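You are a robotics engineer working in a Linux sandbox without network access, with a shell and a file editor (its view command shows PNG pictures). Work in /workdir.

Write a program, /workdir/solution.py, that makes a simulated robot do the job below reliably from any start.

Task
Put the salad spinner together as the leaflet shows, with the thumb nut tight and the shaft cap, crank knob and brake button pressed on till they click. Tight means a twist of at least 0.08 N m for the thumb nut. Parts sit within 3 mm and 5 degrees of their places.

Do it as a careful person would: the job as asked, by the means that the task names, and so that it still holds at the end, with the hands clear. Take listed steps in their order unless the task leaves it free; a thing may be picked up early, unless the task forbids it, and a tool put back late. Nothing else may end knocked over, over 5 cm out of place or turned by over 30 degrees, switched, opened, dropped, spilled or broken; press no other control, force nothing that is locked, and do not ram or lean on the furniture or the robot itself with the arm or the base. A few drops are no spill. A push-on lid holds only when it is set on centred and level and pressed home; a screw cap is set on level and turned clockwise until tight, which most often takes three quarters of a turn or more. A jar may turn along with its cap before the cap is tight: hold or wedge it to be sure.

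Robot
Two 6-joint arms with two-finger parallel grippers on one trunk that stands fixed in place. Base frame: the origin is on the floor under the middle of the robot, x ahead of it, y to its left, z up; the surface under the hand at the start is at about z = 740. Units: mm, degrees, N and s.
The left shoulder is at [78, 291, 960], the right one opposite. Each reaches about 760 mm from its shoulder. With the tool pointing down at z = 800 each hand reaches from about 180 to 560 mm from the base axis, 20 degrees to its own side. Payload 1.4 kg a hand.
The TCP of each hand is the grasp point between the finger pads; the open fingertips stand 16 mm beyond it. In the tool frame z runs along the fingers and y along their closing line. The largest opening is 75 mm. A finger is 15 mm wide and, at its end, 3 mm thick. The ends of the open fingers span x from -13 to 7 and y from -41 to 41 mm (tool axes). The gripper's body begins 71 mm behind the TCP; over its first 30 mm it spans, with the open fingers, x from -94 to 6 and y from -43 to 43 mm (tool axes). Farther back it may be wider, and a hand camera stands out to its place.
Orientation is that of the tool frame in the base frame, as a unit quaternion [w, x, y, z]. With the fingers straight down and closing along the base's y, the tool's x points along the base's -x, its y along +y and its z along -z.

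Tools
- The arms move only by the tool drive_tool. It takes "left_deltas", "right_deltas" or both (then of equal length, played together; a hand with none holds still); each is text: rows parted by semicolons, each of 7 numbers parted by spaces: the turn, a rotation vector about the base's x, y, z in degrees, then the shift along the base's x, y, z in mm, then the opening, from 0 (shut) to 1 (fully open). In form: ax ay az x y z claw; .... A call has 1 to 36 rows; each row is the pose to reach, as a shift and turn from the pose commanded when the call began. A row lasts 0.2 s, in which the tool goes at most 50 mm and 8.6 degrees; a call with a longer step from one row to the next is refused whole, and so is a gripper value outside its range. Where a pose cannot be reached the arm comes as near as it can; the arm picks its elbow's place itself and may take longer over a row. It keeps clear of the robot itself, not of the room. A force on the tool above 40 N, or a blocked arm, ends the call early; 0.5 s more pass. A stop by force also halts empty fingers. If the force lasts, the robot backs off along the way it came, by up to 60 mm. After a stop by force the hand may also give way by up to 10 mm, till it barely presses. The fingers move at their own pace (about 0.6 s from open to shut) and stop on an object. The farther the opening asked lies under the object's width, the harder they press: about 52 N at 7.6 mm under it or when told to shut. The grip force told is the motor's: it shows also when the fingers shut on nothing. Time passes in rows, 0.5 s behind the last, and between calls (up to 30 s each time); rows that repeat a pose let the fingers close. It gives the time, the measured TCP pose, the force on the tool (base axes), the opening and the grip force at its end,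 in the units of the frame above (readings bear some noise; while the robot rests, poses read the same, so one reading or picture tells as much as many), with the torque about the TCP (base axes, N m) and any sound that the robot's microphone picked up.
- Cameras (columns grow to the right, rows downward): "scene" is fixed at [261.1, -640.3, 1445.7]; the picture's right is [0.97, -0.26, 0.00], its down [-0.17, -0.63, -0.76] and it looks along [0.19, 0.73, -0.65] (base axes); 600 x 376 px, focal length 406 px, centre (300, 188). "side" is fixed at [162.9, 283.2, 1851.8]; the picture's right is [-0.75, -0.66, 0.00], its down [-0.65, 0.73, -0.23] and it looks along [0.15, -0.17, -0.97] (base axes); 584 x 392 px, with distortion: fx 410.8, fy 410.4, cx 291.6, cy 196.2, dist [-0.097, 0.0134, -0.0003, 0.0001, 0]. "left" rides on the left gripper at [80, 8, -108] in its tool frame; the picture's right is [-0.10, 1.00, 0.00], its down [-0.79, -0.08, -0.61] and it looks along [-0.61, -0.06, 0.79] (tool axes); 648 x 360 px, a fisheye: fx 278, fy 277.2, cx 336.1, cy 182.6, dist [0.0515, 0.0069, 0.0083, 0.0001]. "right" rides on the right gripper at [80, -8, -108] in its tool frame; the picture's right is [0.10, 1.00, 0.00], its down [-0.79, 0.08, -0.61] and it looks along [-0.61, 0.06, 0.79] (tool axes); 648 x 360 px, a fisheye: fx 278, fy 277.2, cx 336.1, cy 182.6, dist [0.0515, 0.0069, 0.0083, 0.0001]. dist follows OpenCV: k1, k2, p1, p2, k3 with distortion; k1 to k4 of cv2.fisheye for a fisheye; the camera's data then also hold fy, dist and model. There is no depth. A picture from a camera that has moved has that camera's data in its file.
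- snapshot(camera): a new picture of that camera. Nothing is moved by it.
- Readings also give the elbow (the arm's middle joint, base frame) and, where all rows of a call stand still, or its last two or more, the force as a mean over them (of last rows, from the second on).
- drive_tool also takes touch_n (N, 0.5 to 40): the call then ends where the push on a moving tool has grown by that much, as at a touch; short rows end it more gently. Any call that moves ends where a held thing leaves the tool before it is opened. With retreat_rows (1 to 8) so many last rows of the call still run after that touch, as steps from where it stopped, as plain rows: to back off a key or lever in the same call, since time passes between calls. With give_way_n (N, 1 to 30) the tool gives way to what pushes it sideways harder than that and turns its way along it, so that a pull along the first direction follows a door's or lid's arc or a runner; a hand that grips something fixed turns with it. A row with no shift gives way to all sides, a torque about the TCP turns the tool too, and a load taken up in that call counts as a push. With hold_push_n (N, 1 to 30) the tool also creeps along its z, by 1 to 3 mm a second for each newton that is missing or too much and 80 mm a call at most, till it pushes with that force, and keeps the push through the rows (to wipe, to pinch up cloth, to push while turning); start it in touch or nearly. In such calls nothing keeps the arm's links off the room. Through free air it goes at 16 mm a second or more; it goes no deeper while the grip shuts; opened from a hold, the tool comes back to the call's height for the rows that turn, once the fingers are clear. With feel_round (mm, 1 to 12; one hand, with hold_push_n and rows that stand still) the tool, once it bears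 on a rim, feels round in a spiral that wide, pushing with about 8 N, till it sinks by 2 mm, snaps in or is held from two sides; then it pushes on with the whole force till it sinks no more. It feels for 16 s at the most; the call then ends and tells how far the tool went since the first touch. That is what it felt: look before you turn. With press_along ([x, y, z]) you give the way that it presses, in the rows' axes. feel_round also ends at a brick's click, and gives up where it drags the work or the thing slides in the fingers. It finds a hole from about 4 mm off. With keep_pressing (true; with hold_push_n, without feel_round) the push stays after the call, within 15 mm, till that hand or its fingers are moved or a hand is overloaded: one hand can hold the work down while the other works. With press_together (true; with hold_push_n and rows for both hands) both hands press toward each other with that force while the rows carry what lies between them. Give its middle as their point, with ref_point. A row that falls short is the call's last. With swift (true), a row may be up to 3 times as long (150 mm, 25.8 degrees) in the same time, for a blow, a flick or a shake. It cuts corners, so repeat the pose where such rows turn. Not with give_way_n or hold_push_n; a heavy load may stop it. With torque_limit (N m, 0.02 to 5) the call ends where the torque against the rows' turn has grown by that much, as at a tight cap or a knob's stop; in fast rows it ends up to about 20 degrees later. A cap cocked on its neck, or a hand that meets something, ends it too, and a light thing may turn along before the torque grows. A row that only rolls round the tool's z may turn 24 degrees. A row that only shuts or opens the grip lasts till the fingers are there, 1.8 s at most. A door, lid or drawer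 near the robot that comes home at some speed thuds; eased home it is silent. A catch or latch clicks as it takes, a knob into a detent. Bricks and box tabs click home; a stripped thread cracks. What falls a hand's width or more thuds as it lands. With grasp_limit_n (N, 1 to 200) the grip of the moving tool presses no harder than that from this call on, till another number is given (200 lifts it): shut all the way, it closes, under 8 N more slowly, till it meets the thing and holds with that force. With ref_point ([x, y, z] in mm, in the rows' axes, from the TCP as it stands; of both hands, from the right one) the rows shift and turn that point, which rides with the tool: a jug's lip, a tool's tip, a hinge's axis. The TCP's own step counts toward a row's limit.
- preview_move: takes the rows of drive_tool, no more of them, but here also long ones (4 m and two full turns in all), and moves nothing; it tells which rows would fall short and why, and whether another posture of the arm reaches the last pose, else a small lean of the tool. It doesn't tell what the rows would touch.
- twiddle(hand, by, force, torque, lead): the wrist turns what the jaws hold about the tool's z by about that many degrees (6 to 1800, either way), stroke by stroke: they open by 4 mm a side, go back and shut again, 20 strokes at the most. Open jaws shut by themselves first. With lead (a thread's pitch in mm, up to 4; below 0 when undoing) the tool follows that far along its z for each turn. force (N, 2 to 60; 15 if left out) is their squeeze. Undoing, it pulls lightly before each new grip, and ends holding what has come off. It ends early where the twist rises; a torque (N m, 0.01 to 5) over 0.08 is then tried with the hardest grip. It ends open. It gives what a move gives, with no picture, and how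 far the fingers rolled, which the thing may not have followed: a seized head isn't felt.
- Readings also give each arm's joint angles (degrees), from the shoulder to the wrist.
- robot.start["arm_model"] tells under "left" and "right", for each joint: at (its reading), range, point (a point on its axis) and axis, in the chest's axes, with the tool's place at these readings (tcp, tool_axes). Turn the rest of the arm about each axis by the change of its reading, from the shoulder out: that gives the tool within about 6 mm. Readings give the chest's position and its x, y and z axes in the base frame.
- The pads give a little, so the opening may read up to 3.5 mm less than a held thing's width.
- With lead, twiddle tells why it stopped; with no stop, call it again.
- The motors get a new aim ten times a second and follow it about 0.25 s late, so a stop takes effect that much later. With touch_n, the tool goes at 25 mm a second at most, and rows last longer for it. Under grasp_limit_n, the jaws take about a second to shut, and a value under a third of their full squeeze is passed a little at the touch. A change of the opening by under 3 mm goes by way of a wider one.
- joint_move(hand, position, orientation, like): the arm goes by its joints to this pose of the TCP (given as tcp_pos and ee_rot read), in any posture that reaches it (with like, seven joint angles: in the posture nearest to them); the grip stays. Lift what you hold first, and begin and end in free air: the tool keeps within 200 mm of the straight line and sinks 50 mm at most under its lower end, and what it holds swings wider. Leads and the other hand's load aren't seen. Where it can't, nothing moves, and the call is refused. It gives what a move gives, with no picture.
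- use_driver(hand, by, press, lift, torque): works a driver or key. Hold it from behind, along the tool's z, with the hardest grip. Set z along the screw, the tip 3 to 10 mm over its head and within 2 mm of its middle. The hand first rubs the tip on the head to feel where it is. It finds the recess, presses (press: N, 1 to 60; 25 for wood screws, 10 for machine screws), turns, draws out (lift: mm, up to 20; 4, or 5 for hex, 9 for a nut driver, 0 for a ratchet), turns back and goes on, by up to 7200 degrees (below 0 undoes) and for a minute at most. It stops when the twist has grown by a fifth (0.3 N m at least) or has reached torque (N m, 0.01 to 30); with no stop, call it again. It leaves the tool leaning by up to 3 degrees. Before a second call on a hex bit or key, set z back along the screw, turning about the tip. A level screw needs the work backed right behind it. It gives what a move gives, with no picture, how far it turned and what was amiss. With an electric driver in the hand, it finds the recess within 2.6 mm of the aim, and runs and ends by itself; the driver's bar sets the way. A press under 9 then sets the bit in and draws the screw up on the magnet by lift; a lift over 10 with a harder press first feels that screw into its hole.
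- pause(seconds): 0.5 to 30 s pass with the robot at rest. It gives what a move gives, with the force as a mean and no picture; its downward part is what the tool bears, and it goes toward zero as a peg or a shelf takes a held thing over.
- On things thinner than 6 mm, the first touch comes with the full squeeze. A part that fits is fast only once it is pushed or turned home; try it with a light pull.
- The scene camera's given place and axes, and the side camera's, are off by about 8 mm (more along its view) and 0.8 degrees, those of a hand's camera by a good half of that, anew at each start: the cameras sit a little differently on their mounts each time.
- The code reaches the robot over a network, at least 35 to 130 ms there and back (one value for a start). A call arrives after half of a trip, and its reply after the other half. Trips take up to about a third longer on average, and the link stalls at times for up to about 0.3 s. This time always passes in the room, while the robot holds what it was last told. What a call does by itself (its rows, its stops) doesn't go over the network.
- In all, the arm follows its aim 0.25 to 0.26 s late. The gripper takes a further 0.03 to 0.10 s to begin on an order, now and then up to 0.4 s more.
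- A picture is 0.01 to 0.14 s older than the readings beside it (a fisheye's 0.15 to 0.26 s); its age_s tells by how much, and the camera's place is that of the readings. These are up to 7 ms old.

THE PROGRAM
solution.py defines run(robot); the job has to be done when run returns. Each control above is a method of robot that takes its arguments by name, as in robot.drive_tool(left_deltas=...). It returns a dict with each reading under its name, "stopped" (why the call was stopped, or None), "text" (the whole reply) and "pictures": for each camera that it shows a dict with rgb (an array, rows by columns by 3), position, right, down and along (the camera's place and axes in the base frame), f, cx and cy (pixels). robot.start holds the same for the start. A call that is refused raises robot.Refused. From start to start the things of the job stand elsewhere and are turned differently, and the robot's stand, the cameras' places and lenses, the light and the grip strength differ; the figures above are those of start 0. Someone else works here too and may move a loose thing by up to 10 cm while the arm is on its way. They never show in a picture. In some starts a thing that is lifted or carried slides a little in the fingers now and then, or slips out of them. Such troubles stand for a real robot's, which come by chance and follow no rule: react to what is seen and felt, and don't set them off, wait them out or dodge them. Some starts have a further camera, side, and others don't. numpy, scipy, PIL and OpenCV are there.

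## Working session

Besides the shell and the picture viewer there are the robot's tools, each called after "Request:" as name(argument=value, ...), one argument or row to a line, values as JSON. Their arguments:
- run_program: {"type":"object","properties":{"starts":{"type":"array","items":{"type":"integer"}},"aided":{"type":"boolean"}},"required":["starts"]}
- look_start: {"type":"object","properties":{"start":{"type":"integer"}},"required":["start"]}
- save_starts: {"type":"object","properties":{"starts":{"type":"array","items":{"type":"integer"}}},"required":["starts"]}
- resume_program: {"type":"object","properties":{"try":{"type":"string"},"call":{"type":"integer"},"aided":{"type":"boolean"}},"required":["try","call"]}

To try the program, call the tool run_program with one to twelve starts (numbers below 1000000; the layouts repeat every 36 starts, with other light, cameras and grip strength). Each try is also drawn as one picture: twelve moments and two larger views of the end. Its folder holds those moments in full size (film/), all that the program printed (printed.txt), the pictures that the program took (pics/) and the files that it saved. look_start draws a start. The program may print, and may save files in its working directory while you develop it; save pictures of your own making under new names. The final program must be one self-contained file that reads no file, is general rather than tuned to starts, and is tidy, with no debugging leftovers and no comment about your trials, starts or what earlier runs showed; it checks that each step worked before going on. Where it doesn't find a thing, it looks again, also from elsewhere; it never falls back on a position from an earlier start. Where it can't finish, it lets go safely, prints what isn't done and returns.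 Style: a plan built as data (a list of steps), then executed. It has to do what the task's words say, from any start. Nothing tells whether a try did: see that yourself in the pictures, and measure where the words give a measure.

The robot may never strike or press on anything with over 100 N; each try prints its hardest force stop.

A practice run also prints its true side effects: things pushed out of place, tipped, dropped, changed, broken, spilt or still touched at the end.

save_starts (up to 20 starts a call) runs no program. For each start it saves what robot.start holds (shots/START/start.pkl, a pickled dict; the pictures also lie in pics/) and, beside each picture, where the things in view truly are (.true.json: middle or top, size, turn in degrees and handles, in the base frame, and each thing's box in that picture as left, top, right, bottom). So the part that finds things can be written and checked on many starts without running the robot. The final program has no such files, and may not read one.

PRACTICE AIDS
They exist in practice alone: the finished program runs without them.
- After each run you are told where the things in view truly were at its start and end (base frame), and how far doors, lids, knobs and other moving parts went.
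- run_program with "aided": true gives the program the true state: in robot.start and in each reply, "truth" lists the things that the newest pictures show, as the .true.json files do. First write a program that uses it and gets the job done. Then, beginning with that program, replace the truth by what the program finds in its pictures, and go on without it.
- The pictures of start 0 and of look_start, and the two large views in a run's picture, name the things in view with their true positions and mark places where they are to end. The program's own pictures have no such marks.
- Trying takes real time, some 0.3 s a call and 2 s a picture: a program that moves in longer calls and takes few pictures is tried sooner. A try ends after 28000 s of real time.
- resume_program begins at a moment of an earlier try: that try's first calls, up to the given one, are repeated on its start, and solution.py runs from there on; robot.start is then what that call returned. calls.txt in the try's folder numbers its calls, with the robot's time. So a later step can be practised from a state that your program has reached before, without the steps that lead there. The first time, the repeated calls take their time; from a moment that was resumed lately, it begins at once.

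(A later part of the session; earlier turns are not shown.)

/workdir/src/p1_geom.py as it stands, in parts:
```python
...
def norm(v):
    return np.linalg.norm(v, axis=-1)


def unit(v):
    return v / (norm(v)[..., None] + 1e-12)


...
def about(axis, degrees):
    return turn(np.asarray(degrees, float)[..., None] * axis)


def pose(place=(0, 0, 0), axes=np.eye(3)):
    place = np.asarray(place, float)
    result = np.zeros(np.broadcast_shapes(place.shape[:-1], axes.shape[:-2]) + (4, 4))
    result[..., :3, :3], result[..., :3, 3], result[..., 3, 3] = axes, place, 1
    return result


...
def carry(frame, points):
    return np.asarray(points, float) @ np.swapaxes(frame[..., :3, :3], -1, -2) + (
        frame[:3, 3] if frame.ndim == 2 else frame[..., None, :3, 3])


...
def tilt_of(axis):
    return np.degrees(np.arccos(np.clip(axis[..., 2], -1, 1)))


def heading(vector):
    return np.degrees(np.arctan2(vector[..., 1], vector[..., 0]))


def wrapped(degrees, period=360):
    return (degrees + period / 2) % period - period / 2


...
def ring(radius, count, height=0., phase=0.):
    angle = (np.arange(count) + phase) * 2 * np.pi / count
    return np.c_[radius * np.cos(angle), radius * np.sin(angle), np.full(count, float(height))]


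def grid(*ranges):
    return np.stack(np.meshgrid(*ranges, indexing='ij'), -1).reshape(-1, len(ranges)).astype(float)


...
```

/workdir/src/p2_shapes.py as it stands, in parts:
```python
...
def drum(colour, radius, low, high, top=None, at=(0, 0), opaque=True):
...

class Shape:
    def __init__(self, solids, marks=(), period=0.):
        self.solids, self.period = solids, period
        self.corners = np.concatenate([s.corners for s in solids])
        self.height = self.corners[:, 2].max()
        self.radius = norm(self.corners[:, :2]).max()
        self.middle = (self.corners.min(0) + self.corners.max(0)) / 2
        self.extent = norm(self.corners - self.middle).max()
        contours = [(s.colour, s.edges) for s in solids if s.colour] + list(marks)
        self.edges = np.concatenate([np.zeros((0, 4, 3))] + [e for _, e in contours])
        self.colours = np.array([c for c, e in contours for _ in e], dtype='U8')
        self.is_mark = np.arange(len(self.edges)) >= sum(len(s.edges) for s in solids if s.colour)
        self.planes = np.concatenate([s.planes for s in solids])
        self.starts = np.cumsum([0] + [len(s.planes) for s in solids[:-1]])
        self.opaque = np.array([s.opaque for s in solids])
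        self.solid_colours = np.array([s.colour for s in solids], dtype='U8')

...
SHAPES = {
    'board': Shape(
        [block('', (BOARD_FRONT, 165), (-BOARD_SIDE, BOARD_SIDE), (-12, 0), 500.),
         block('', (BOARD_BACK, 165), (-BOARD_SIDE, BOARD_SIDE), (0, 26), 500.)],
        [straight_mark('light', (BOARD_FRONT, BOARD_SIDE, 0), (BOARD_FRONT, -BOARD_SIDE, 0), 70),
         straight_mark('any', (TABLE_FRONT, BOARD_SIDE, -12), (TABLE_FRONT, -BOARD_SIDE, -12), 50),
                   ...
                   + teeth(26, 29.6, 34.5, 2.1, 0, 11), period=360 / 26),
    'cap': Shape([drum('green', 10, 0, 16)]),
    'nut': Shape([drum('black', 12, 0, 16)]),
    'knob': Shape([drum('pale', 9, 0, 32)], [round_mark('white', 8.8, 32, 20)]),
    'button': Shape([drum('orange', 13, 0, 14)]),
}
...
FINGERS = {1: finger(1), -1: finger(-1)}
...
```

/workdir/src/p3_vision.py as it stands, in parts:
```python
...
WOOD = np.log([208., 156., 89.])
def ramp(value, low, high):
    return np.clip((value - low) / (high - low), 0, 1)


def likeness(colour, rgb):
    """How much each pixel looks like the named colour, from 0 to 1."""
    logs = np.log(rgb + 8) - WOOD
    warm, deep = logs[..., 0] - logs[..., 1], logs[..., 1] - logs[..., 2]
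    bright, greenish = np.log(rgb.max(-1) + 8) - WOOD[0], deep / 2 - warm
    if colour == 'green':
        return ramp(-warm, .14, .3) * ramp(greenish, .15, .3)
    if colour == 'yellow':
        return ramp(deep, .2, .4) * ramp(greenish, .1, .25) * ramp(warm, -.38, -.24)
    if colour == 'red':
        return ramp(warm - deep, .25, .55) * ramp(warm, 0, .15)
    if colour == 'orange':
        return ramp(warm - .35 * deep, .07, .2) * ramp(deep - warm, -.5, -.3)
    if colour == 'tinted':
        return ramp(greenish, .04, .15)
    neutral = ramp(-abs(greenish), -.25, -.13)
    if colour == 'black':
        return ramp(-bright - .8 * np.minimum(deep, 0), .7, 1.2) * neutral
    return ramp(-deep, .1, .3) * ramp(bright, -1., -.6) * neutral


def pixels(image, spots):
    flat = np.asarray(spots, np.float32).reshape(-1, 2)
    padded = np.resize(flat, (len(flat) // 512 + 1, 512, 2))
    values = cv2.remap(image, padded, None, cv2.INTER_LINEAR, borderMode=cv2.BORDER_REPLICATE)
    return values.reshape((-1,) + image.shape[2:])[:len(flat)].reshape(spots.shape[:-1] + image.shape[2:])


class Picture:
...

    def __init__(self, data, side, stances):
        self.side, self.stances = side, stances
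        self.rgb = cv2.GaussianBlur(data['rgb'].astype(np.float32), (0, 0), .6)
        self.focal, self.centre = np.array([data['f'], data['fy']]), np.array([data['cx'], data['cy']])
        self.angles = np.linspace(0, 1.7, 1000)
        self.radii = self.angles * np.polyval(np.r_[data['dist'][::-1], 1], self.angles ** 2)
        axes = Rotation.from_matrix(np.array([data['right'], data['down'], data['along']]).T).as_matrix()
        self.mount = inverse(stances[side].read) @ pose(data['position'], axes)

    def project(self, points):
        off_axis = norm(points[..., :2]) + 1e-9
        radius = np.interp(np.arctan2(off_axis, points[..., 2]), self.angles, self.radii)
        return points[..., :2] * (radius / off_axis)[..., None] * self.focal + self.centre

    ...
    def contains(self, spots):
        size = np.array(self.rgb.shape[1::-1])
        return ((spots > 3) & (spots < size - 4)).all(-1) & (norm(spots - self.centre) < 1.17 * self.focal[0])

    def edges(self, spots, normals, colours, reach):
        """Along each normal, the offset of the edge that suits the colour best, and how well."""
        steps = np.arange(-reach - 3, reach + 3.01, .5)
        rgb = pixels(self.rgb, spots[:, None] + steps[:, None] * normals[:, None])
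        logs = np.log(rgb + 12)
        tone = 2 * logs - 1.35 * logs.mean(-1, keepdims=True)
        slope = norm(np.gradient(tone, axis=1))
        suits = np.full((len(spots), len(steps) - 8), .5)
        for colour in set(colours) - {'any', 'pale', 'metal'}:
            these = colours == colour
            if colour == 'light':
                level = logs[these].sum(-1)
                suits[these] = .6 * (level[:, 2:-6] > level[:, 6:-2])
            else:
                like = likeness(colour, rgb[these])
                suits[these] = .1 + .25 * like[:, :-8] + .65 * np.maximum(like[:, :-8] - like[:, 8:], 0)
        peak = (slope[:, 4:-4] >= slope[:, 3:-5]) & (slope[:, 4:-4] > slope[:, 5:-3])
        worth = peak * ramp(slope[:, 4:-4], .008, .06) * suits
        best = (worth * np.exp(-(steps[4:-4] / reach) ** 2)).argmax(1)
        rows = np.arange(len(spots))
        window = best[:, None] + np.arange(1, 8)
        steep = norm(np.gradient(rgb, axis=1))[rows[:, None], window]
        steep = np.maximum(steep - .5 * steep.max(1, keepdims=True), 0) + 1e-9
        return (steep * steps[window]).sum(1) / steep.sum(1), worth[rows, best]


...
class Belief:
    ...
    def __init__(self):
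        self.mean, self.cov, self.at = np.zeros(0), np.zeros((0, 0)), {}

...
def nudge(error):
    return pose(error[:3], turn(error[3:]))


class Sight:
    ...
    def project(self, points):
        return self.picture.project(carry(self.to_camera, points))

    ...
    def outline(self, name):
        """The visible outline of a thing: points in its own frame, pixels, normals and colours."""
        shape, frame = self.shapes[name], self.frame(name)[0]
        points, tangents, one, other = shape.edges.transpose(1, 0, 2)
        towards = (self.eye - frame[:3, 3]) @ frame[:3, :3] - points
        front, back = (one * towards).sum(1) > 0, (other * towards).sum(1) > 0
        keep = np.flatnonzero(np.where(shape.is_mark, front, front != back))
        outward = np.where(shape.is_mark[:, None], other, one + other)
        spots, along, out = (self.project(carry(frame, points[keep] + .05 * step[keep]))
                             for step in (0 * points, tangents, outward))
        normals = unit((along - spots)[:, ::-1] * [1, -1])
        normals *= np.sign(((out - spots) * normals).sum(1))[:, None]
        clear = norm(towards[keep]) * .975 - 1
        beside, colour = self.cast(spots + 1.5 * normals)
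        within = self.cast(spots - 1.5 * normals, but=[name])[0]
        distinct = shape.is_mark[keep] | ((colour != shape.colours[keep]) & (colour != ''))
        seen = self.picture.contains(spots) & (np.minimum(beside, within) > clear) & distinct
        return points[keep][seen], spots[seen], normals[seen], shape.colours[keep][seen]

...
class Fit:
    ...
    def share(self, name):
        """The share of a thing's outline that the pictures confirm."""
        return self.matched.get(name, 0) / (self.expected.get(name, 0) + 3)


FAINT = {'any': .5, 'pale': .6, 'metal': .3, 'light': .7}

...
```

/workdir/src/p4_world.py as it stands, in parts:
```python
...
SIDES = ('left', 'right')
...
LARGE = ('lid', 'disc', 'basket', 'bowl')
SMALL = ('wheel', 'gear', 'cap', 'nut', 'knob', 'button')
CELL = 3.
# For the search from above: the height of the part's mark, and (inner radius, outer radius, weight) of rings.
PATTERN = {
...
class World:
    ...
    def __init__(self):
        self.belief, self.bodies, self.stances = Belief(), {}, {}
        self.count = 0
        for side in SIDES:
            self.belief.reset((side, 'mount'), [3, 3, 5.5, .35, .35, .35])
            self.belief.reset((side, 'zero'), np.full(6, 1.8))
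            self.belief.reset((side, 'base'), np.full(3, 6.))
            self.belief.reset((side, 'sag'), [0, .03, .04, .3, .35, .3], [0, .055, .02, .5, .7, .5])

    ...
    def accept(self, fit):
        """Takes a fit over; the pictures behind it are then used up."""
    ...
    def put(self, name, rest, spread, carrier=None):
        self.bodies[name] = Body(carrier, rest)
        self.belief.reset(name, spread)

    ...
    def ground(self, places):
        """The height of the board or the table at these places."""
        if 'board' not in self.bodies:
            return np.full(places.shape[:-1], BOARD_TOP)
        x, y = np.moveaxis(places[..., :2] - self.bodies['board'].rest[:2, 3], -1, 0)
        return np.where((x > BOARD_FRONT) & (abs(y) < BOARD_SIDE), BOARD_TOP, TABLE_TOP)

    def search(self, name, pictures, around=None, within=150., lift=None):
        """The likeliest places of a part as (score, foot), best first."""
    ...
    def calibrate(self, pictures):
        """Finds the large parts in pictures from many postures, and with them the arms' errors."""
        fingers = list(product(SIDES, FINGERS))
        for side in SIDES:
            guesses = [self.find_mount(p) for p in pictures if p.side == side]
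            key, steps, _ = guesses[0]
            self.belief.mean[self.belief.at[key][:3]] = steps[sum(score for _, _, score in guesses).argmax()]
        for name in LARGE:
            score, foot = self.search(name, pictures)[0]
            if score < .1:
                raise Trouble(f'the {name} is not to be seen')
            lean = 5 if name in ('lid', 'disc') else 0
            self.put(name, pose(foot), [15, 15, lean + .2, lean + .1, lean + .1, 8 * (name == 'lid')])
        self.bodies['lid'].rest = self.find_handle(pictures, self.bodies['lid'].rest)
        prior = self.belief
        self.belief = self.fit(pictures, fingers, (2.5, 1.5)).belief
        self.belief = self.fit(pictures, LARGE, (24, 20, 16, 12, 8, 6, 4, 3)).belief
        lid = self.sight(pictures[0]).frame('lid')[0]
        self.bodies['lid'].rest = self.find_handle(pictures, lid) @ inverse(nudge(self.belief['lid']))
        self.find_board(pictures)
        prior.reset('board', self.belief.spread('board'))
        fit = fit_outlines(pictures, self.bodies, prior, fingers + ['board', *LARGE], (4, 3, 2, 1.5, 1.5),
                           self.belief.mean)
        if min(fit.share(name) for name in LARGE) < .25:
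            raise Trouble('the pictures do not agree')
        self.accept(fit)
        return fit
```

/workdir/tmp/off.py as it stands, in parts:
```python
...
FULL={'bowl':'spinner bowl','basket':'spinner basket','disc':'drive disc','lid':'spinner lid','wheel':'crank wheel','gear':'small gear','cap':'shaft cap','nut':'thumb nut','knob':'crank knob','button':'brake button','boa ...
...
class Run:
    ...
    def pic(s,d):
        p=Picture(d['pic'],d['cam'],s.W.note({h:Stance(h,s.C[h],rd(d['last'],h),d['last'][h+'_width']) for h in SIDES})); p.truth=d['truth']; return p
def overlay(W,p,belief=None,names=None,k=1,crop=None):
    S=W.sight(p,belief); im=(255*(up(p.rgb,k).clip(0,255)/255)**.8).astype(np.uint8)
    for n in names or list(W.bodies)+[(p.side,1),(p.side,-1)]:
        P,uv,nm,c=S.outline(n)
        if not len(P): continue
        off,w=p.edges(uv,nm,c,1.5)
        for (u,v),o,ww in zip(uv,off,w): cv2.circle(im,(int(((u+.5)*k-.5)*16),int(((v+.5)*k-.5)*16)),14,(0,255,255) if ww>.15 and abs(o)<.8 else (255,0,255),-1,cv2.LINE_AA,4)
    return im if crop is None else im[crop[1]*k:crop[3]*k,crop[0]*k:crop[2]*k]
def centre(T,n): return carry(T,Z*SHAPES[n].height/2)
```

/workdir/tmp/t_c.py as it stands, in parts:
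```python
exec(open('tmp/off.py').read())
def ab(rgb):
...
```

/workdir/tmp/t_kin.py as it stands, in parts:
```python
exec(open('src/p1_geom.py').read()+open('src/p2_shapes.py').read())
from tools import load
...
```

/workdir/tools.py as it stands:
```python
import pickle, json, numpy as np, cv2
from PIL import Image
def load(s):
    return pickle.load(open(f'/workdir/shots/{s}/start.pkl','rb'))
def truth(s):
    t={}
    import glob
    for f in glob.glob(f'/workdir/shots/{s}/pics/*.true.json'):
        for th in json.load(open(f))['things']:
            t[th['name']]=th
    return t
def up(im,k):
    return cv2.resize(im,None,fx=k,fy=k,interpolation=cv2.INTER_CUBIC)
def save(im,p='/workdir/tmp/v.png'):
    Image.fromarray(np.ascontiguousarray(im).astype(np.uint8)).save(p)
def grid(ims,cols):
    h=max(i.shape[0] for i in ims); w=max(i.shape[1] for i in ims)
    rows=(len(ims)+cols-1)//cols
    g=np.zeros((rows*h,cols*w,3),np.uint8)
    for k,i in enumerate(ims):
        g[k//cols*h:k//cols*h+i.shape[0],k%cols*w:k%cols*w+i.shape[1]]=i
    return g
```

View /workdir/tmp/v.png

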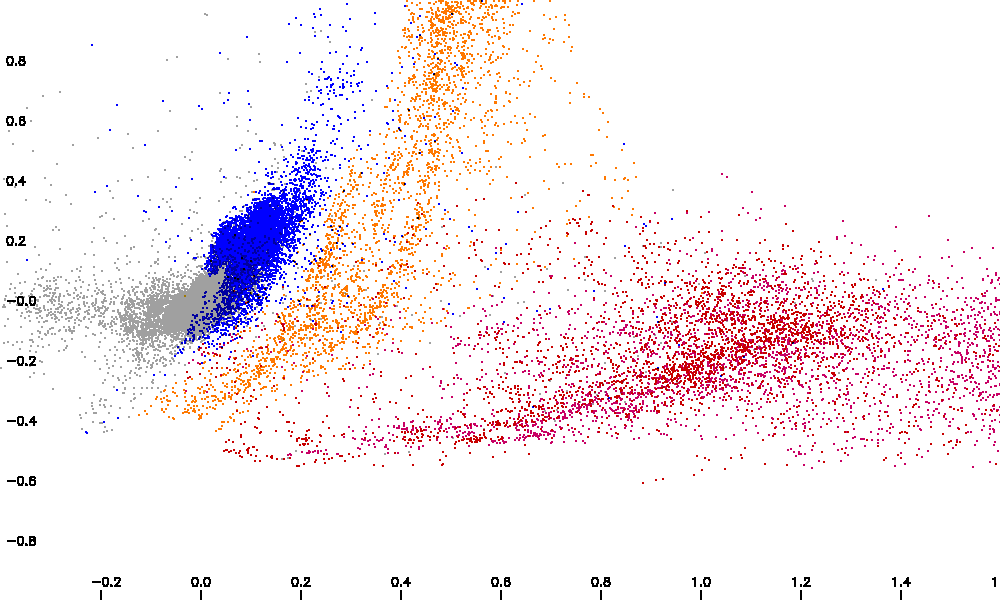

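```bash
cd /workdir && python3 - <<'E'
p='src/p3_vision.py'; s=open(p).read()
s=s.replace("ramp(warm - .35 * deep, .07, .2)","ramp(warm - .35 * np.minimum(deep, .5), .08, .18)")
s=s.replace("""    def __init__(self, data, side, stances):
        self.side, self.stances = side, stances
        self.rgb = cv2.GaussianBlur(data['rgb'].astype(np.float32), (0, 0), .6)""","""    def __init__(self, data, side, stances, gains):
        self.side, self.stances = side, stances
        self.rgb = cv2.GaussianBlur((data['rgb'] * gains).astype(np.float32), (0, 0), .6)""")
open(p,'w').write(s)
p='src/p4_world.py'; s=open(p).read()
s=s.replace("""        self.count = 0
""","""        self.count, self.gains, self.holes = 0, {side: np.ones(3) for side in SIDES}, {}
""")
s=s.replace("""        self.accept(fit)
        return fit
""","""        self.accept(fit)
        self.balance(pictures)
        return fit

    def balance(self, pictures):
        \"\"\"Takes each camera's colour cast out, by the colour of the board.\"\"\"
        points = carry(self.bodies['board'].rest, grid(range(-150, 100, 20), range(-400, 400, 20), [0]))
        for side in SIDES:
            own, colours = [p for p in pictures if p.side == side], []
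            for picture in own:
                sight = self.sight(picture)
                spots = sight.project(points)
                colours += list(pixels(picture.rgb, spots[picture.contains(spots) & (sight.cast(spots)[1] == 'wood')]))
            cast = np.log(np.array(colours) + 8) - WOOD
            gains = np.exp(-np.median(cast - cast[:, 1:2], axis=0))
            self.gains[side] *= gains
            for picture in own:
                picture.rgb *= gains

    def rests(self, name, foot):
        \"\"\"The ways in which a part may rest near a place, as (pose, spread, handicap).\"\"\"
        shape = SHAPES[name]
        edges = self.ground(foot + ring(shape.radius + 12, 16))
        phases = about(Z, np.arange(3) * shape.period / 3) if name in TOOTHED else [np.eye(3)]
        twist = min(shape.period / 5, 8)
        options = [(pose(np.r_[foot[:2], level], axes), [8, 8, .3, .3, .3, twist], 0)
                   for level in set(edges) for axes in phases]
        if len(set(edges)) > 1:
            options += [(pose(np.r_[foot[:2], 748], axes), [8, 8, 4, 12, 12, twist], .06) for axes in phases]
        if name in TUMBLING:
            for way in range(0, 180, 30):
                axes = about(Z, way) @ about(Y, 90)
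                options.append((pose(foot + Z * shape.radius - axes[:, 2] * shape.height / 2, axes),
                                [2, 8, 8, 15, 4, 2 * twist], .06))
        return options

    def choose(self, name, pictures, options, carrier=None, reach=10):
        \"\"\"Fits each option and returns the best fit, with the part set to its option.\"\"\"
        reaches, trials = [r for r in (16, 10, 6, 4) if r <= reach] + [2.5, 1.5, 1.5], []
        for rest, spread, handicap in options:
            self.put(name, rest, spread, carrier)
            fit = self.fit(pictures, [name], reaches)
            trials.append((fit.share(name) - handicap, self.bodies[name], fit))
        _, self.bodies[name], fit = max(trials, key=lambda trial: trial[0])
        self.trials = trials
        return fit

    def darkness(self, name, pictures):
        \"\"\"For the foot and the top face: how much darker the middle is than the rim, and how well it is seen.\"\"\"
        shape, result = SHAPES[name], []
        for height, facing in ((0, -Z), (shape.height, Z)):
            total, weight = 0, 1e-6
            for picture in pictures:
                sight = self.sight(picture)
                frame = sight.frame(name)[0]
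                points = carry(frame, np.r_[ring(1.4, 12, height), ring(.68 * shape.radius, 12, height)])
                spots, towards = sight.project(points), sight.eye - points[0]
                seen = picture.contains(spots) & (sight.cast(spots, [name])[0] > norm(towards) - 8)
                if seen[:12].all() and seen[12:].sum() > 5:
                    level = np.log(pixels(picture.rgb, spots).max(-1) + 4)
                    view = ramp(unit(towards) @ frame[:3, :3] @ facing, .25, .6) * min(1, 200 / norm(towards)) ** 4
                    total += view * (np.median(level[12:][seen[12:]]) - np.median(level[:12]))
                    weight += view
            result.append((total / weight, weight))
        return result
""")
s=s.replace("CELL = 3.\n","TOOTHED, TUMBLING = ('wheel', 'gear'), SMALL[1:]\nCELL = 3.\n")
open(p,'w').write(s)
p='tmp/off.py'; s=open(p).read()
s=s.replace("for h in SIDES})); p.truth","for h in SIDES}),s.W.gains[d['cam']]); p.truth")
s+='''
import os,copy
def calibrated(run,fresh=False):
    R=Run(run); W=R.W; P=[R.pic(d) for d in R.D if d['tag']=='survey']; T=P[5].truth; f='tmp/w%s.pkl'%run[-2:]
    if fresh or not os.path.exists(f):
        W.calibrate(P)
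        for name in SMALL:
            foot=W.search(name,P)[0][1]; W.accept(W.choose(name,P,W.rests(name,foot)[:1] if name!='wheel' else W.rests(name,foot),reach=6))
        pickle.dump((W.__dict__),open(f,'wb'))
    W.__dict__=pickle.load(open(f,'rb'))
    R.off=np.mean([centre(W.bodies[n].rest,n)-T[FULL[n]]['centre'] for n in LARGE],0)*[1,1,0]; R.P=P
    return R
'''
open(p,'w').write(s)
E
rm tmp/w??.pkl; cat > tmp/t_l.py <<'E'
exec(open('tmp/off.py').read())
ims=[]
for run in sorted(glob.glob('runs/020_*')):
    R=calibrated(run); W=R.W
    print(run[-2:],[ (n,(centre(W.bodies[n].rest,n)-[p.truth[FULL[n]] for p in R.P if FULL[n] in p.truth][-1]['centre']-R.off)[:2].round().tolist()) for n in SMALL])
    for name in SMALL:
        ds=[d for d in R.D if d['tag']==name][:2]
        P=[R.pic(d) for d in ds]; tr=P[-1].truth[FULL[name]]; t=time.time()
        bg=['board',*LARGE,*product(SIDES,FINGERS)]
        W.belief=W.fit(P,bg).belief
        sc,foot=W.search(name,P,W.bodies[name].rest[:3,3],120)[0]
        f=W.choose(name,P,W.rests(name,foot)); W.accept(f); T=W.bodies[name].rest
        sh=sorted([(round(float(s),2),int(tilt_of((b.rest@nudge(ff.belief[name]))[:3,2]))) for s,b,ff in W.trials],reverse=True)
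        alt=[x for x in sh if (x[1]>45)!=(sh[0][1]>45)][:1]
        print('  ',name,'%.1fs %.2f'%(time.time()-t,sc),sh[0],alt,'true tilt',tr['tilt'],(centre(T,name)-tr['centre']-R.off).round(1),'dark',np.array(W.darkness(name,P)).round(2).tolist() if name in TUMBLING[1:] else 'yaw %.1f'%wrapped(heading(T[:3,0])-tr['yaw'],SHAPES[name].period))
        u=W.sight(P[0]).project(centre(T,name)).astype(int); im=overlay(W,P[0],names=[name],k=3); im=cv2.getRectSubPix(im,(210,180),(float(u[0]*3),float(u[1]*3))); ims.append(im)
save(tools.grid(ims,6))
E
python3 tmp/t_l.py
```

```text
38 [('wheel', [-2.0, -0.0]), ('gear', [-1.0, 1.0]), ('cap', [-1.0, 1.0]), ('nut', [-2.0, -1.0]), ('knob', [-3.0, -1.0]), ('button', [-2.0, 3.0])]
   wheel 0.8s 0.93 (0.63, 0) [] true tilt 0 [0.6 1.8 0.2] dark yaw 6.6
   gear 0.7s 0.88 (0.81, 0) [(0.53, 76)] true tilt 0 [-0.1  0.5  0.6] dark yaw -0.2
   cap 0.5s 0.93 (0.78, 0) [(0.48, 87)] true tilt 0 [0.7 0.2 0. ] dark [[0.0, 0.0], [-0.05, 2.0]]
   nut 0.6s 0.82 (0.53, 0) [(0.51, 99)] true tilt 88 [ 4.1 -0.6 -3.4] dark [[0.0, 0.0], [-0.23, 2.0]]
   knob 0.5s 0.75 (0.58, 0) [(0.23, 90)] true tilt 0 [-0.3 -0.6 -0.7] dark [[0.0, 0.0], [-0.01, 2.0]]
   button 0.6s 0.66 (0.5, 0) [(0.36, 86)] true tilt 0 [-2.3  5.  -0.1] dark [[0.0, 0.0], [-0.02, 2.0]]
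39 [('wheel', [-2.0, -1.0]), ('gear', [-2.0, -1.0]), ('cap', [-2.0, 1.0]), ('nut', [-2.0, -1.0]), ('knob', [-2.0, -1.0]), ('button', [-2.0, -1.0])]
   wheel 0.9s 0.93 (0.66, 21) [] true tilt 21 [ 0.7 -0.8  0.9] dark yaw -6.0
   gear 1.0s 0.80 (0.65, 88) [(0.35, 0)] true tilt 90 [0.4 0.2 3.4] dark yaw -15.3
   cap 0.6s 0.93 (0.67, 0) [(0.42, 92)] true tilt 0 [0.3 0.5 0.6] dark [[0.0, 0.0], [-0.05, 2.0]]
   nut 0.6s 0.81 (0.71, 0) [(0.53, 101)] true tilt 0 [ 0.4 -0.   0.4] dark [[0.0, 0.0], [-0.16, 2.0]]
   knob 0.7s 0.81 (0.72, 0) [(0.32, 94)] true tilt 0 [ 0.2 -1.2  0. ] dark [[0.0, 0.0], [0.01, 2.0]]
   button 0.7s 0.89 (0.52, 3) [(0.47, 103)] true tilt 0 [ 0.4  0.3 -0.8] dark [[0.0, 0.0], [-0.0, 2.0]]
40 [('wheel', [-1.0, -1.0]), ('gear', [-2.0, -0.0]), ('cap', [-1.0, -1.0]), ('nut', [-1.0, -1.0]), ('knob', [-2.0, -1.0]), ('button', [-1.0, -1.0])]
   wheel 0.8s 0.93 (0.62, 1) [] true tilt 0 [-0.1 -1.5  2.9] dark yaw -6.5
   gear 1.0s 0.86 (0.58, 61) [(0.5, 20)] true tilt 49 [ 0.8 -0.2  1.6] dark yaw 11.5
   cap 0.6s 0.93 (0.74, 0) [(0.4, 98)] true tilt 0 [ 0.8 -0.4 -0.1] dark [[0.0, 0.0], [-0.08, 2.0]]
   nut 0.7s 0.88 (0.85, 0) [(0.49, 108)] true tilt 0 [ 0.7 -1.5  0.6] dark [[0.0, 0.0], [0.02, 2.0]]
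   knob 0.5s 0.83 (0.75, 0) [(0.27, 96)] true tilt 0 [ 0.7 -1.3 -0.4] dark [[0.0, 0.0], [-0.03, 2.0]]
   button 0.6s 0.87 (0.47, 86) [(0.46, 0)] true tilt 0 [ 2.8 -0.8 -1.8] dark [[0.0, 0.0], [-0.5, 0.82]]
46 [('wheel', [-1.0, 1.0]), ('gear', [-1.0, 2.0]), ('cap', [-1.0, 0.0]), ('nut', [-3.0, -1.0]), ('knob', [-3.0, -0.0]), ('button', [-1.0, 0.0])]
   wheel 0.4s 0.90 (0.75, 0) [] true tilt 0 [-0.6  0.4  0.6] dark yaw -6.8
   gear 1.0s 0.84 (0.76, 0) [(0.44, 75)] true tilt 0 [1.  0.5 0.4] dark yaw -0.4
   cap 0.6s 0.93 (0.6, 0) [(0.47, 94)] true tilt 0 [-0.   0.5 -0. ] dark [[0.0, 0.0], [-0.03, 2.0]]
   nut 0.5s 0.82 (0.77, 0) [(0.47, 102)] true tilt 0 [0.3 0.1 0. ] dark [[0.0, 0.0], [0.01, 2.0]]
   knob 0.6s 0.86 (0.69, 0) [(0.27, 90)] true tilt 0 [-0.4  0.6 -0.2] dark [[0.0, 0.0], [-0.06, 2.0]]
   button 0.7s 0.87 (0.6, 4) [(0.53, 68)] true tilt 36 [ 0.6  0.9 -0.2] dark [[0.0, 0.0], [-0.03, 2.0]]
47 [('wheel', [-1.0, 1.0]), ('gear', [-1.0, 0.0]), ('cap', [-2.0, -0.0]), ('nut', [-1.0, -1.0]), ('knob', [-1.0, -1.0]), ('button', [-1.0, 0.0])]
   wheel 0.8s 0.93 (0.7, 0) [] true tilt 0 [ 0.3  0.6 -0. ] dark yaw 6.6
   gear 0.7s 0.86 (0.81, 0) [(0.47, 102)] true tilt 0 [0.8 1.1 0.5] dark yaw -1.0
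   cap 0.6s 0.93 (0.71, 82) [(0.54, 0)] true tilt 90 [1.9 1.4 0.7] dark [[0.19, 0.31], [0.0, 0.0]]
   nut 0.5s 0.92 (0.78, 0) [(0.47, 108)] true tilt 0 [-0.   0.3  0.9] dark [[0.0, 0.0], [0.04, 2.0]]
   knob 0.5s 0.88 (0.71, 0) [(0.17, 81)] true tilt 0 [ 0.1 -0.2 -0.2] dark [[0.0, 0.0], [-0.02, 2.0]]
   button 0.5s 0.91 (0.58, 0) [(0.49, 73)] true tilt 0 [ 1.   1.1 -0.7] dark [[0.0, 0.0], [-0.04, 2.0]]
56 [('wheel', [-2.0, -0.0]), ('gear', [-1.0, 2.0]), ('cap', [-4.0, 2.0]), ('nut', [-3.0, -1.0]), ('knob', [-2.0, 0.0]), ('button', [-3.0, 3.0])]
   wheel 0.7s 0.93 (0.73, 13) [] true tilt 13 [-0.9  1.6  3.5] dark yaw 6.8
   gear 0.6s 0.78 (0.5, 0) [(0.34, 92)] true tilt 0 [-0.4  2.1 -0.2] dark yaw -0.3
   cap 0.6s 0.93 (0.78, 0) [(0.47, 85)] true tilt 0 [ 4.   1.5 -0. ] dark [[0.0, 0.0], [-0.08, 2.0]]
   nut 0.5s 0.87 (0.79, 0) [(0.41, 80)] true tilt 180 [-0.2  1.8  1.4] dark [[0.0, 0.0], [1.61, 2.0]]
   knob 0.5s 0.57 (0.43, 0) [(0.39, 95)] true tilt 0 [-1.  3.  0.] dark [[0.0, 0.0], [0.0, 0.0]]
   button 0.5s 0.88 (0.61, 0) [(0.5, 75)] true tilt 0 [ 1.7  1.6 -0.3] dark [[0.0, 0.0], [-0.03, 2.0]]
64 [('wheel', [-1.0, -0.0]), ('gear', [-1.0, 0.0]), ('cap', [-2.0, -1.0]), ('nut', [-0.0, -1.0]), ('knob', [-2.0, -0.0]), ('button', [-2.0, -0.0])]
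   wheel 0.4s 0.92 (0.72, 0) [] true tilt 0 [-0.4 -0.1 -0.3] dark yaw -6.6
   gear 0.7s 0.91 (0.72, 0) [(0.46, 73)] true tilt 0 [0.3 0.1 0.9] dark yaw 0.2
   cap 0.5s 0.93 (0.75, 0) [(0.47, 97)] true tilt 0 [1.  1.8 0.7] dark [[0.0, 0.0], [-0.03, 1.94]]
   nut 0.6s 0.72 (0.61, 88) [(0.45, 10)] true tilt 88 [ 1.  -0.5  3.2] dark [[0.0, 0.0], [0.07, 0.59]]
   knob 0.5s 0.79 (0.59, 0) [(0.25, 89)] true tilt 0 [ 1.2 -0.5 -0. ] dark [[0.0, 0.0], [-0.06, 2.0]]
   button 0.5s 0.75 (0.71, 0) [(0.55, 112)] true tilt 180 [ 0.8 -1.4  0.4] dark [[0.0, 0.0], [0.64, 2.0]]
68 [('wheel', [-2.0, 0.0]), ('gear', [-1.0, 0.0]), ('cap', [-1.0, 0.0]), ('nut', [-6.0, 2.0]), ('knob', [-3.0, -0.0]), ('button', [-1.0, 1.0])]
   wheel 0.8s 0.89 (0.32, 0) [] true tilt 0 [-6.4  7.4  0.1] dark yaw -0.3
   gear 0.7s 0.93 (0.81, 0) [(0.51, 90)] true tilt 0 [-0.3  0.6  1.2] dark yaw -0.0
   cap 0.6s 0.93 (0.72, 0) [(0.44, 98)] true tilt 0 [-0.   1.5  0.5] dark [[0.0, 0.0], [-0.0, 2.0]]
   nut 0.7s 0.89 (0.7, 90) [(0.34, 0)] true tilt 88 [-0.7  1.4  0.4] dark [[0.0, 0.0], [0.0, 0.0]]
   knob 0.6s 0.84 (0.56, 0) [(0.38, 88)] true tilt 0 [-1.8  0.8  0. ] dark [[0.0, 0.0], [-0.02, 2.0]]
   button 0.6s 0.80 (0.63, 7) [(0.49, 87)] true tilt 37 [-0.   1.8  0.6] dark [[0.0, 0.0], [-0.03, 2.0]]
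```

View /workdir/tmp/v.png

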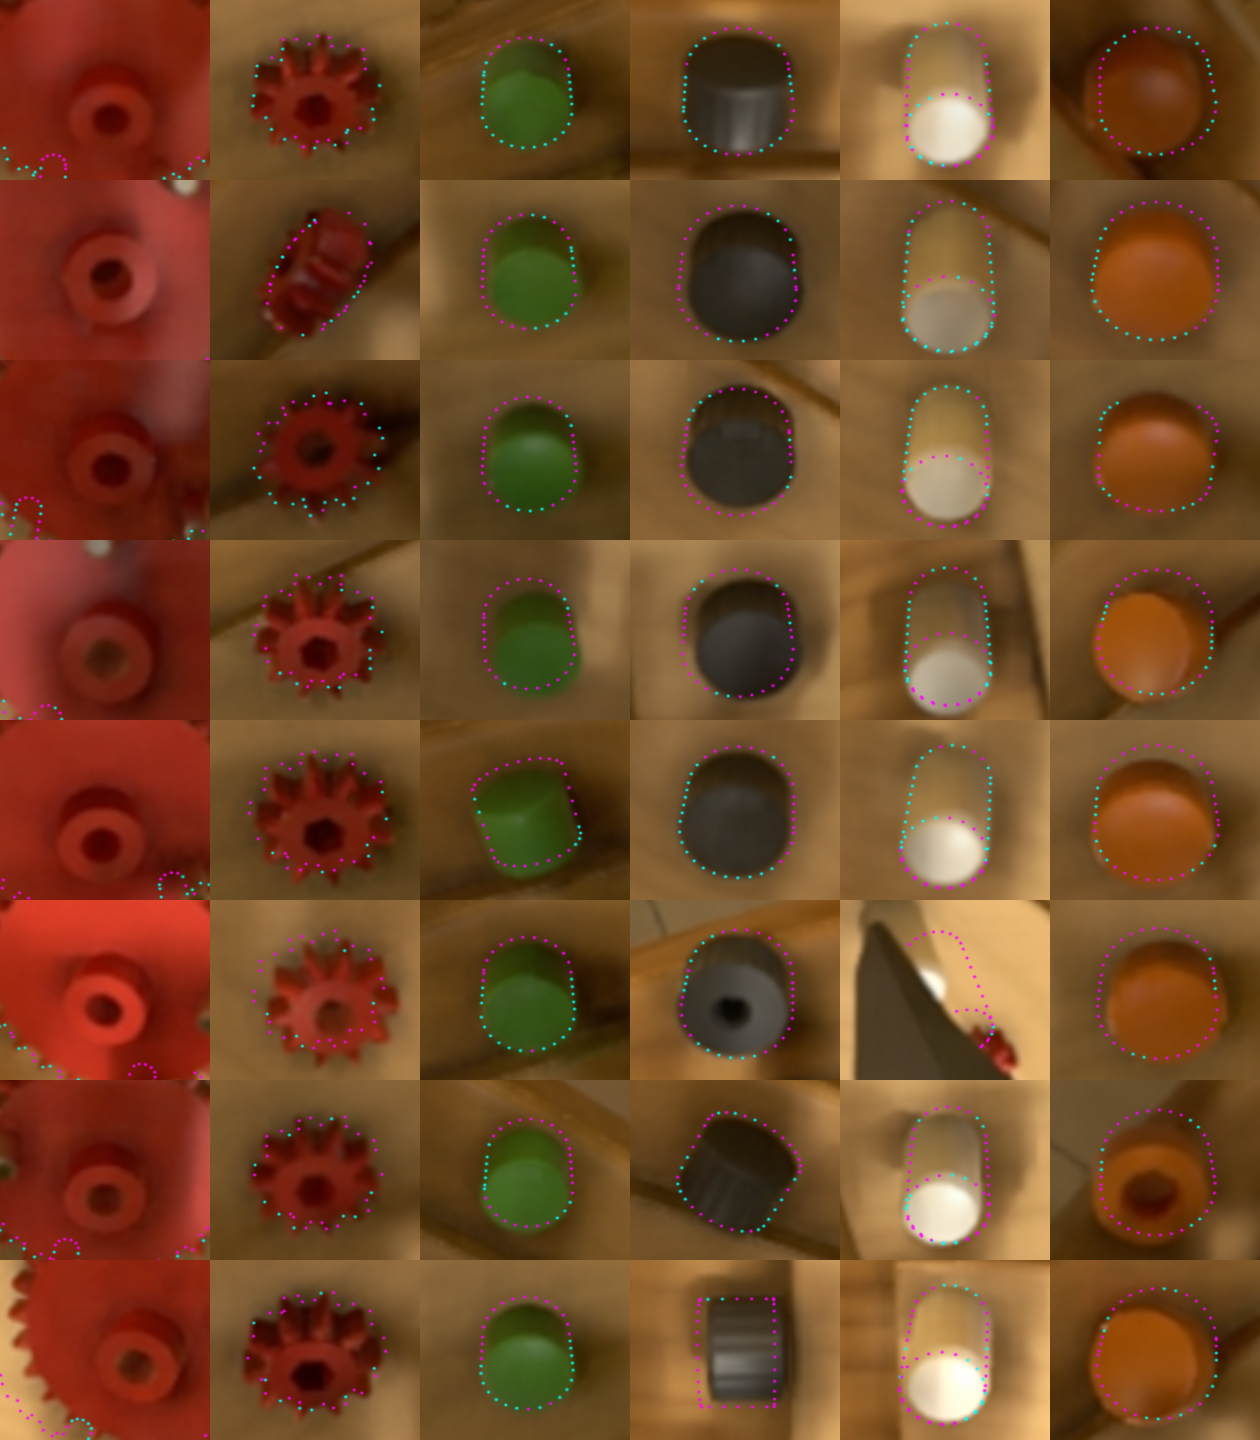

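```bash
cd /workdir && python3 - <<'E'
p='src/p2_shapes.py'; s=open(p).read()
s=s.replace("""class Shape:
    def __init__(self, solids, marks=(), period=0.):
        self.solids, self.period = solids, period
""","""class Shape:
    def __init__(self, solids, marks=(), period=0., creased=False):
        self.solids, self.period = solids, period
""")
s=s.replace("""        self.planes = np.concatenate([s.planes for s in solids])
        self.starts""","""        self.is_crease = creased & ~self.is_mark & ((self.edges[:, 2] * self.edges[:, 3]).sum(1) < .3)
        self.planes = np.concatenate([s.planes for s in solids])
        self.starts""")
for n in ("drum('green', 10, 0, 16)]","drum('black', 12, 0, 16)]","drum('orange', 13, 0, 14)]"):
    s=s.replace(n+")",n+", creased=True)")
open(p,'w').write(s)
p='src/p3_vision.py'; s=open(p).read()
s=s.replace("""        keep = np.flatnonzero(np.where(shape.is_mark, front, front != back))
""","""        crease = shape.is_crease & front & back
        keep = np.flatnonzero(np.where(shape.is_mark, front, front != back) | crease)
        inner, colours = (shape.is_mark | crease)[keep], np.where(crease, 'crease', shape.colours)[keep]
""")
s=s.replace("""        distinct = shape.is_mark[keep] | ((colour != shape.colours[keep]) & (colour != ''))""","""        distinct = inner | ((colour != colours) & (colour != ''))""")
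s=s.replace("normals[seen], shape.colours[keep][seen]","normals[seen], colours[seen]")
s=s.replace("{'any', 'pale', 'metal'}","{'any', 'pale', 'metal', 'crease'}").replace("FAINT = {'any': .5,","FAINT = {'any': .5, 'crease': .7,")
open(p,'w').write(s)
p='src/p4_world.py'; s=open(p).read()
a=s.index("    def rests("); b=s.index("    def choose(")
s=s[:a]+'''    def rests(self, name, foot):
        """The ways in which a part may rest near a place, as (pose, spread, handicap)."""
        shape, around = SHAPES[name], ring(SHAPES[name].radius + 12, 16)
        levels = self.ground(foot + around)
        phases = about(Z, np.arange(3) * shape.period / 3) if name in TOOTHED else [np.eye(3)]
        twist = min(shape.period / 5, 8)
        options = [(pose(np.r_[foot[:2], level], axes), [8, 8, .3, .3, .3, twist], 0)
                   for level in set(levels) for axes in phases]

        def tipped(way, tilt, height, spread, phase=np.eye(3)):
            axes = about(Z, way) @ about(Y, tilt) @ phase
            options.append((pose(np.r_[foot[:2], height] - axes[:, 2] * shape.height / 2, axes), spread, .05))

        if len(set(levels)) > 1:
            downhill = 90 * round(heading(around[levels == TABLE_TOP].mean(0)) / 90)
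            for tilt, phase in product((20, 45) if name in TUMBLING else (12,), phases):
                tipped(downhill, tilt, 747 + shape.height / 2, [8, 8, 4, 8, 8, twist], phase)
        for way, level in product(range(0, 180, 30) if name in TUMBLING else (), set(levels)):
            tipped(way, 90, level + shape.radius, [1, 8, 8, 12, 2, 2 * twist])
        return options

'''+s[b:]
open(p,'w').write(s)
E
cat > tmp/t_l.py <<'E'
exec(open('tmp/off.py').read())
ims=[]; show=sys.argv[1].split(',') if len(sys.argv)>1 else []
for run in sorted(glob.glob('runs/020_*')):
    R=calibrated(run); W=R.W; out=[]
    for name in SMALL:
        ds=[d for d in R.D if d['tag']==name][:2]
        P=[R.pic(d) for d in ds]; tr=P[-1].truth[FULL[name]]; t=time.time()
        bg=['board',*LARGE,*product(SIDES,FINGERS)]
        W.belief=W.fit(P,bg).belief
        sc,foot=W.search(name,P,W.bodies[name].rest[:3,3],120)[0]
        f=W.choose(name,P,W.rests(name,foot)); T=W.sight(P[0],f.belief).frame(name)[0]
        sh=sorted([(round(float(s),2),int(tilt_of((b.rest@nudge(ff.belief[name]))[:3,2]))) for s,b,ff in W.trials],reverse=True)
        alt=[x for x in sh if abs(x[1]-sh[0][1])>25][:1]
        out.append('%s %s %s t%d'%(name,sh[0],alt,tr['tilt']))
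        if name in show or run[-2:]+name in show:
          for p in P:
            u=W.sight(p,f.belief).project(centre(T,name)); k=4; im=overlay(W,p,f.belief,names=[name],k=k); ims.append(cv2.getRectSubPix(im,(250,230),(float(u[0]*k),float(u[1]*k))))
        W.accept(f)
    print(run[-2:],*out)
save(tools.grid(ims,6))
E
python3 tmp/t_l.py button,38nut,64nut,40nut,40gear,46gear,47cap,46cap
```

```text
38 wheel (0.63, 0) [] t0 gear (0.81, 0) [(0.45, 94)] t0 cap (0.77, 0) [(0.46, 91)] t0 nut (0.63, 89) [(0.49, 0)] t88 knob (0.59, 0) [(0.23, 89)] t0 button (0.45, 0) [(0.34, 87)] t0
39 wheel (0.69, 20) [] t21 gear (0.62, 88) [(0.36, 0)] t90 cap (0.65, 0) [(0.41, 90)] t0 nut (0.68, 0) [(0.47, 99)] t0 knob (0.73, 0) [(0.33, 89)] t0 button (0.61, 10) [(0.42, 82)] t0
40 wheel (0.62, 1) [] t0 gear (0.67, 45) [(0.47, 91)] t49 cap (0.73, 0) [(0.38, 87)] t0 nut (0.84, 0) [(0.42, 47)] t0 knob (0.76, 0) [(0.24, 90)] t0 button (0.51, 0) [(0.39, 90)] t0
46 wheel (0.75, 0) [] t0 gear (0.76, 0) [(0.39, 48)] t0 cap (0.68, 0) [(0.36, 87)] t0 nut (0.72, 0) [(0.38, 96)] t0 knob (0.68, 0) [(0.28, 87)] t0 button (0.64, 26) [(0.54, 0)] t36
47 wheel (0.7, 0) [] t0 gear (0.81, 0) [(0.42, 94)] t0 cap (0.67, 85) [(0.52, 0)] t90 nut (0.77, 0) [(0.36, 94)] t0 knob (0.7, 0) [(0.15, 92)] t0 button (0.53, 0) [(0.41, 79)] t0
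56 wheel (0.73, 13) [] t13 gear (0.5, 0) [(0.33, 95)] t0 cap (0.75, 0) [(0.43, 88)] t0 nut (0.76, 0) [(0.37, 97)] t180 knob (0.42, 0) [(0.38, 91)] t0 button (0.6, 0) [(0.46, 80)] t0
64 wheel (0.72, 0) [] t0 gear (0.72, 0) [(0.42, 83)] t0 cap (0.78, 0) [(0.38, 91)] t0 nut (0.66, 90) [(0.39, 0)] t88 knob (0.6, 0) [(0.29, 90)] t0 button (0.72, 0) [(0.47, 87)] t180
68 wheel (0.32, 0) [] t0 gear (0.81, 0) [(0.46, 94)] t0 cap (0.74, 0) [(0.4, 89)] t0 nut (0.71, 90) [(0.37, 16)] t88 knob (0.56, 0) [(0.38, 87)] t0 button (0.54, 0) [(0.53, 59)] t37
```

View /workdir/tmp/v.png

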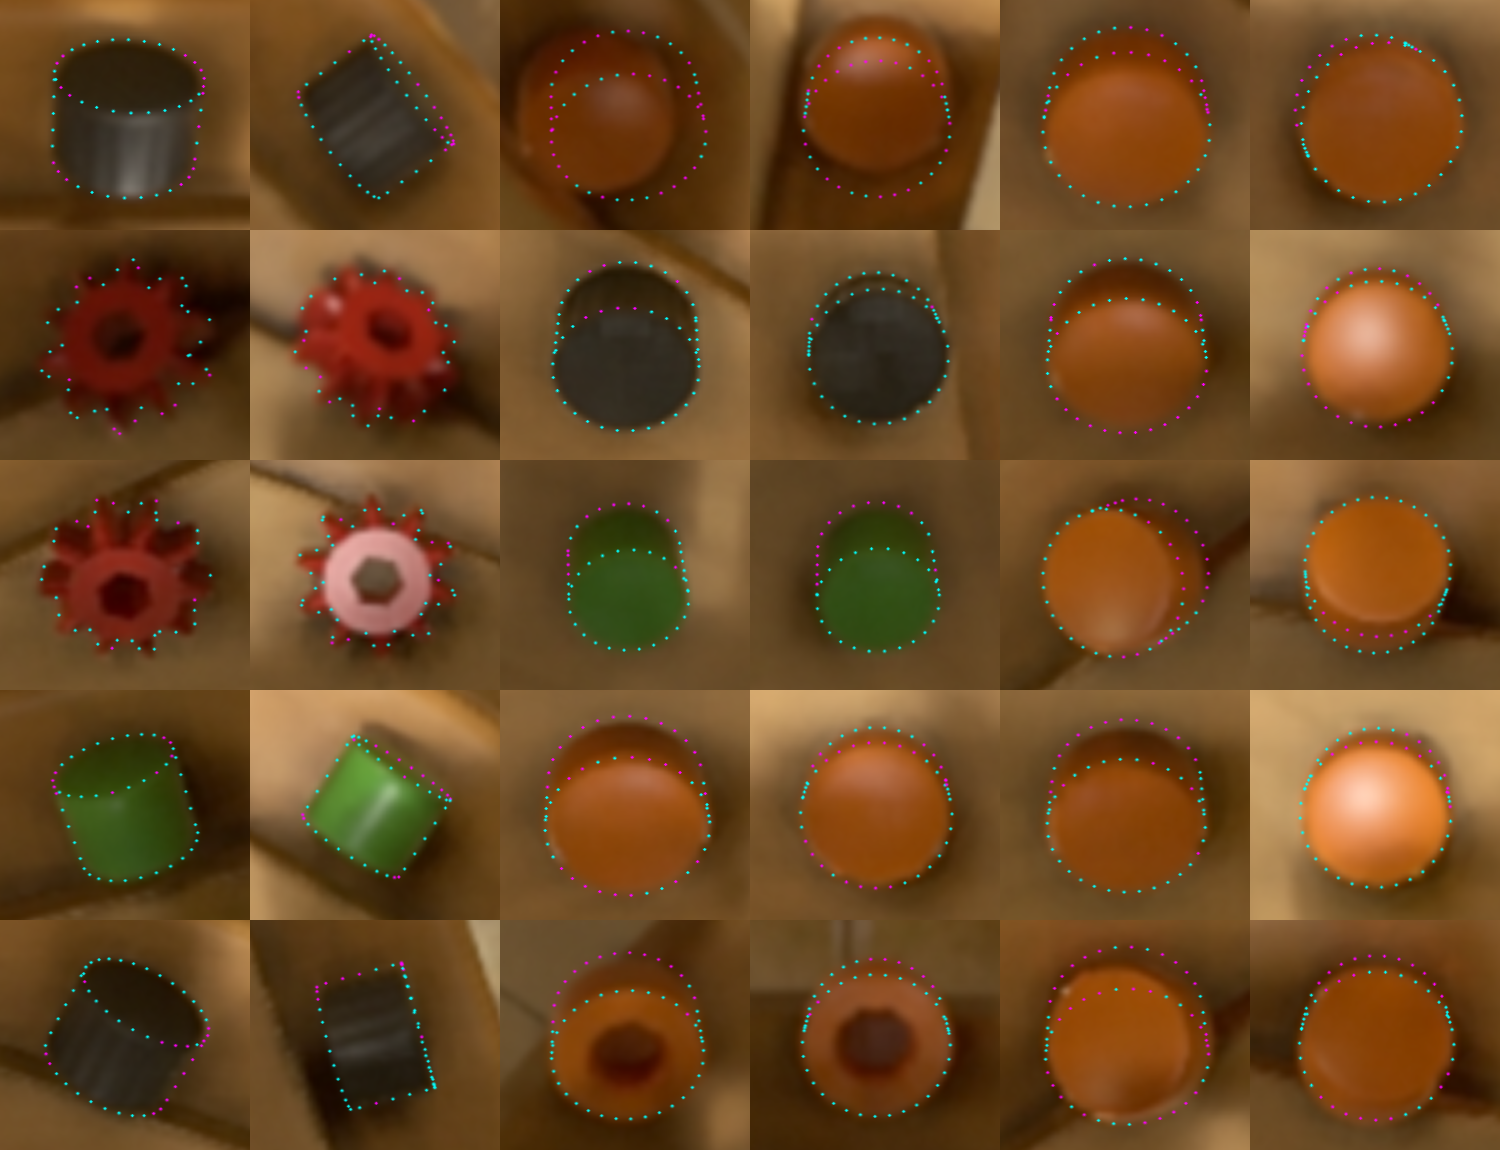

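```bash
cd /workdir && cat > tmp/t_m.py <<'E'
exec(open('tmp/off.py').read())
ims=[]
for run in ['38','39','46','68','64']:
    R=calibrated('runs/020_start'+run); W=R.W; name='button'
    for d in [d for d in R.D if d['tag']==name][:2]:
        p=R.pic(d); W.belief=W.fit([p],['board',*LARGE,*product(SIDES,FINGERS)]).belief
        u=W.sight(p).project(np.array(p.truth[FULL[name]]['centre'])+R.off)
        c=cv2.getRectSubPix(p.rgb,(76,76),tuple(map(float,u))); l=np.log(c+8)-WOOD; a,b=l[...,0]-l[...,1],l[...,1]-l[...,2]
        ims+=[up(x,3).clip(0,255) for x in (255*(c/c.max())**.7,np.dstack([a*400]*3),np.dstack([b*200+50]*3),np.dstack([likeness('orange',c)*255]*3))]
save(tools.grid(ims,8))
E
python3 tmp/t_m.py
```

```text
(no output)
```

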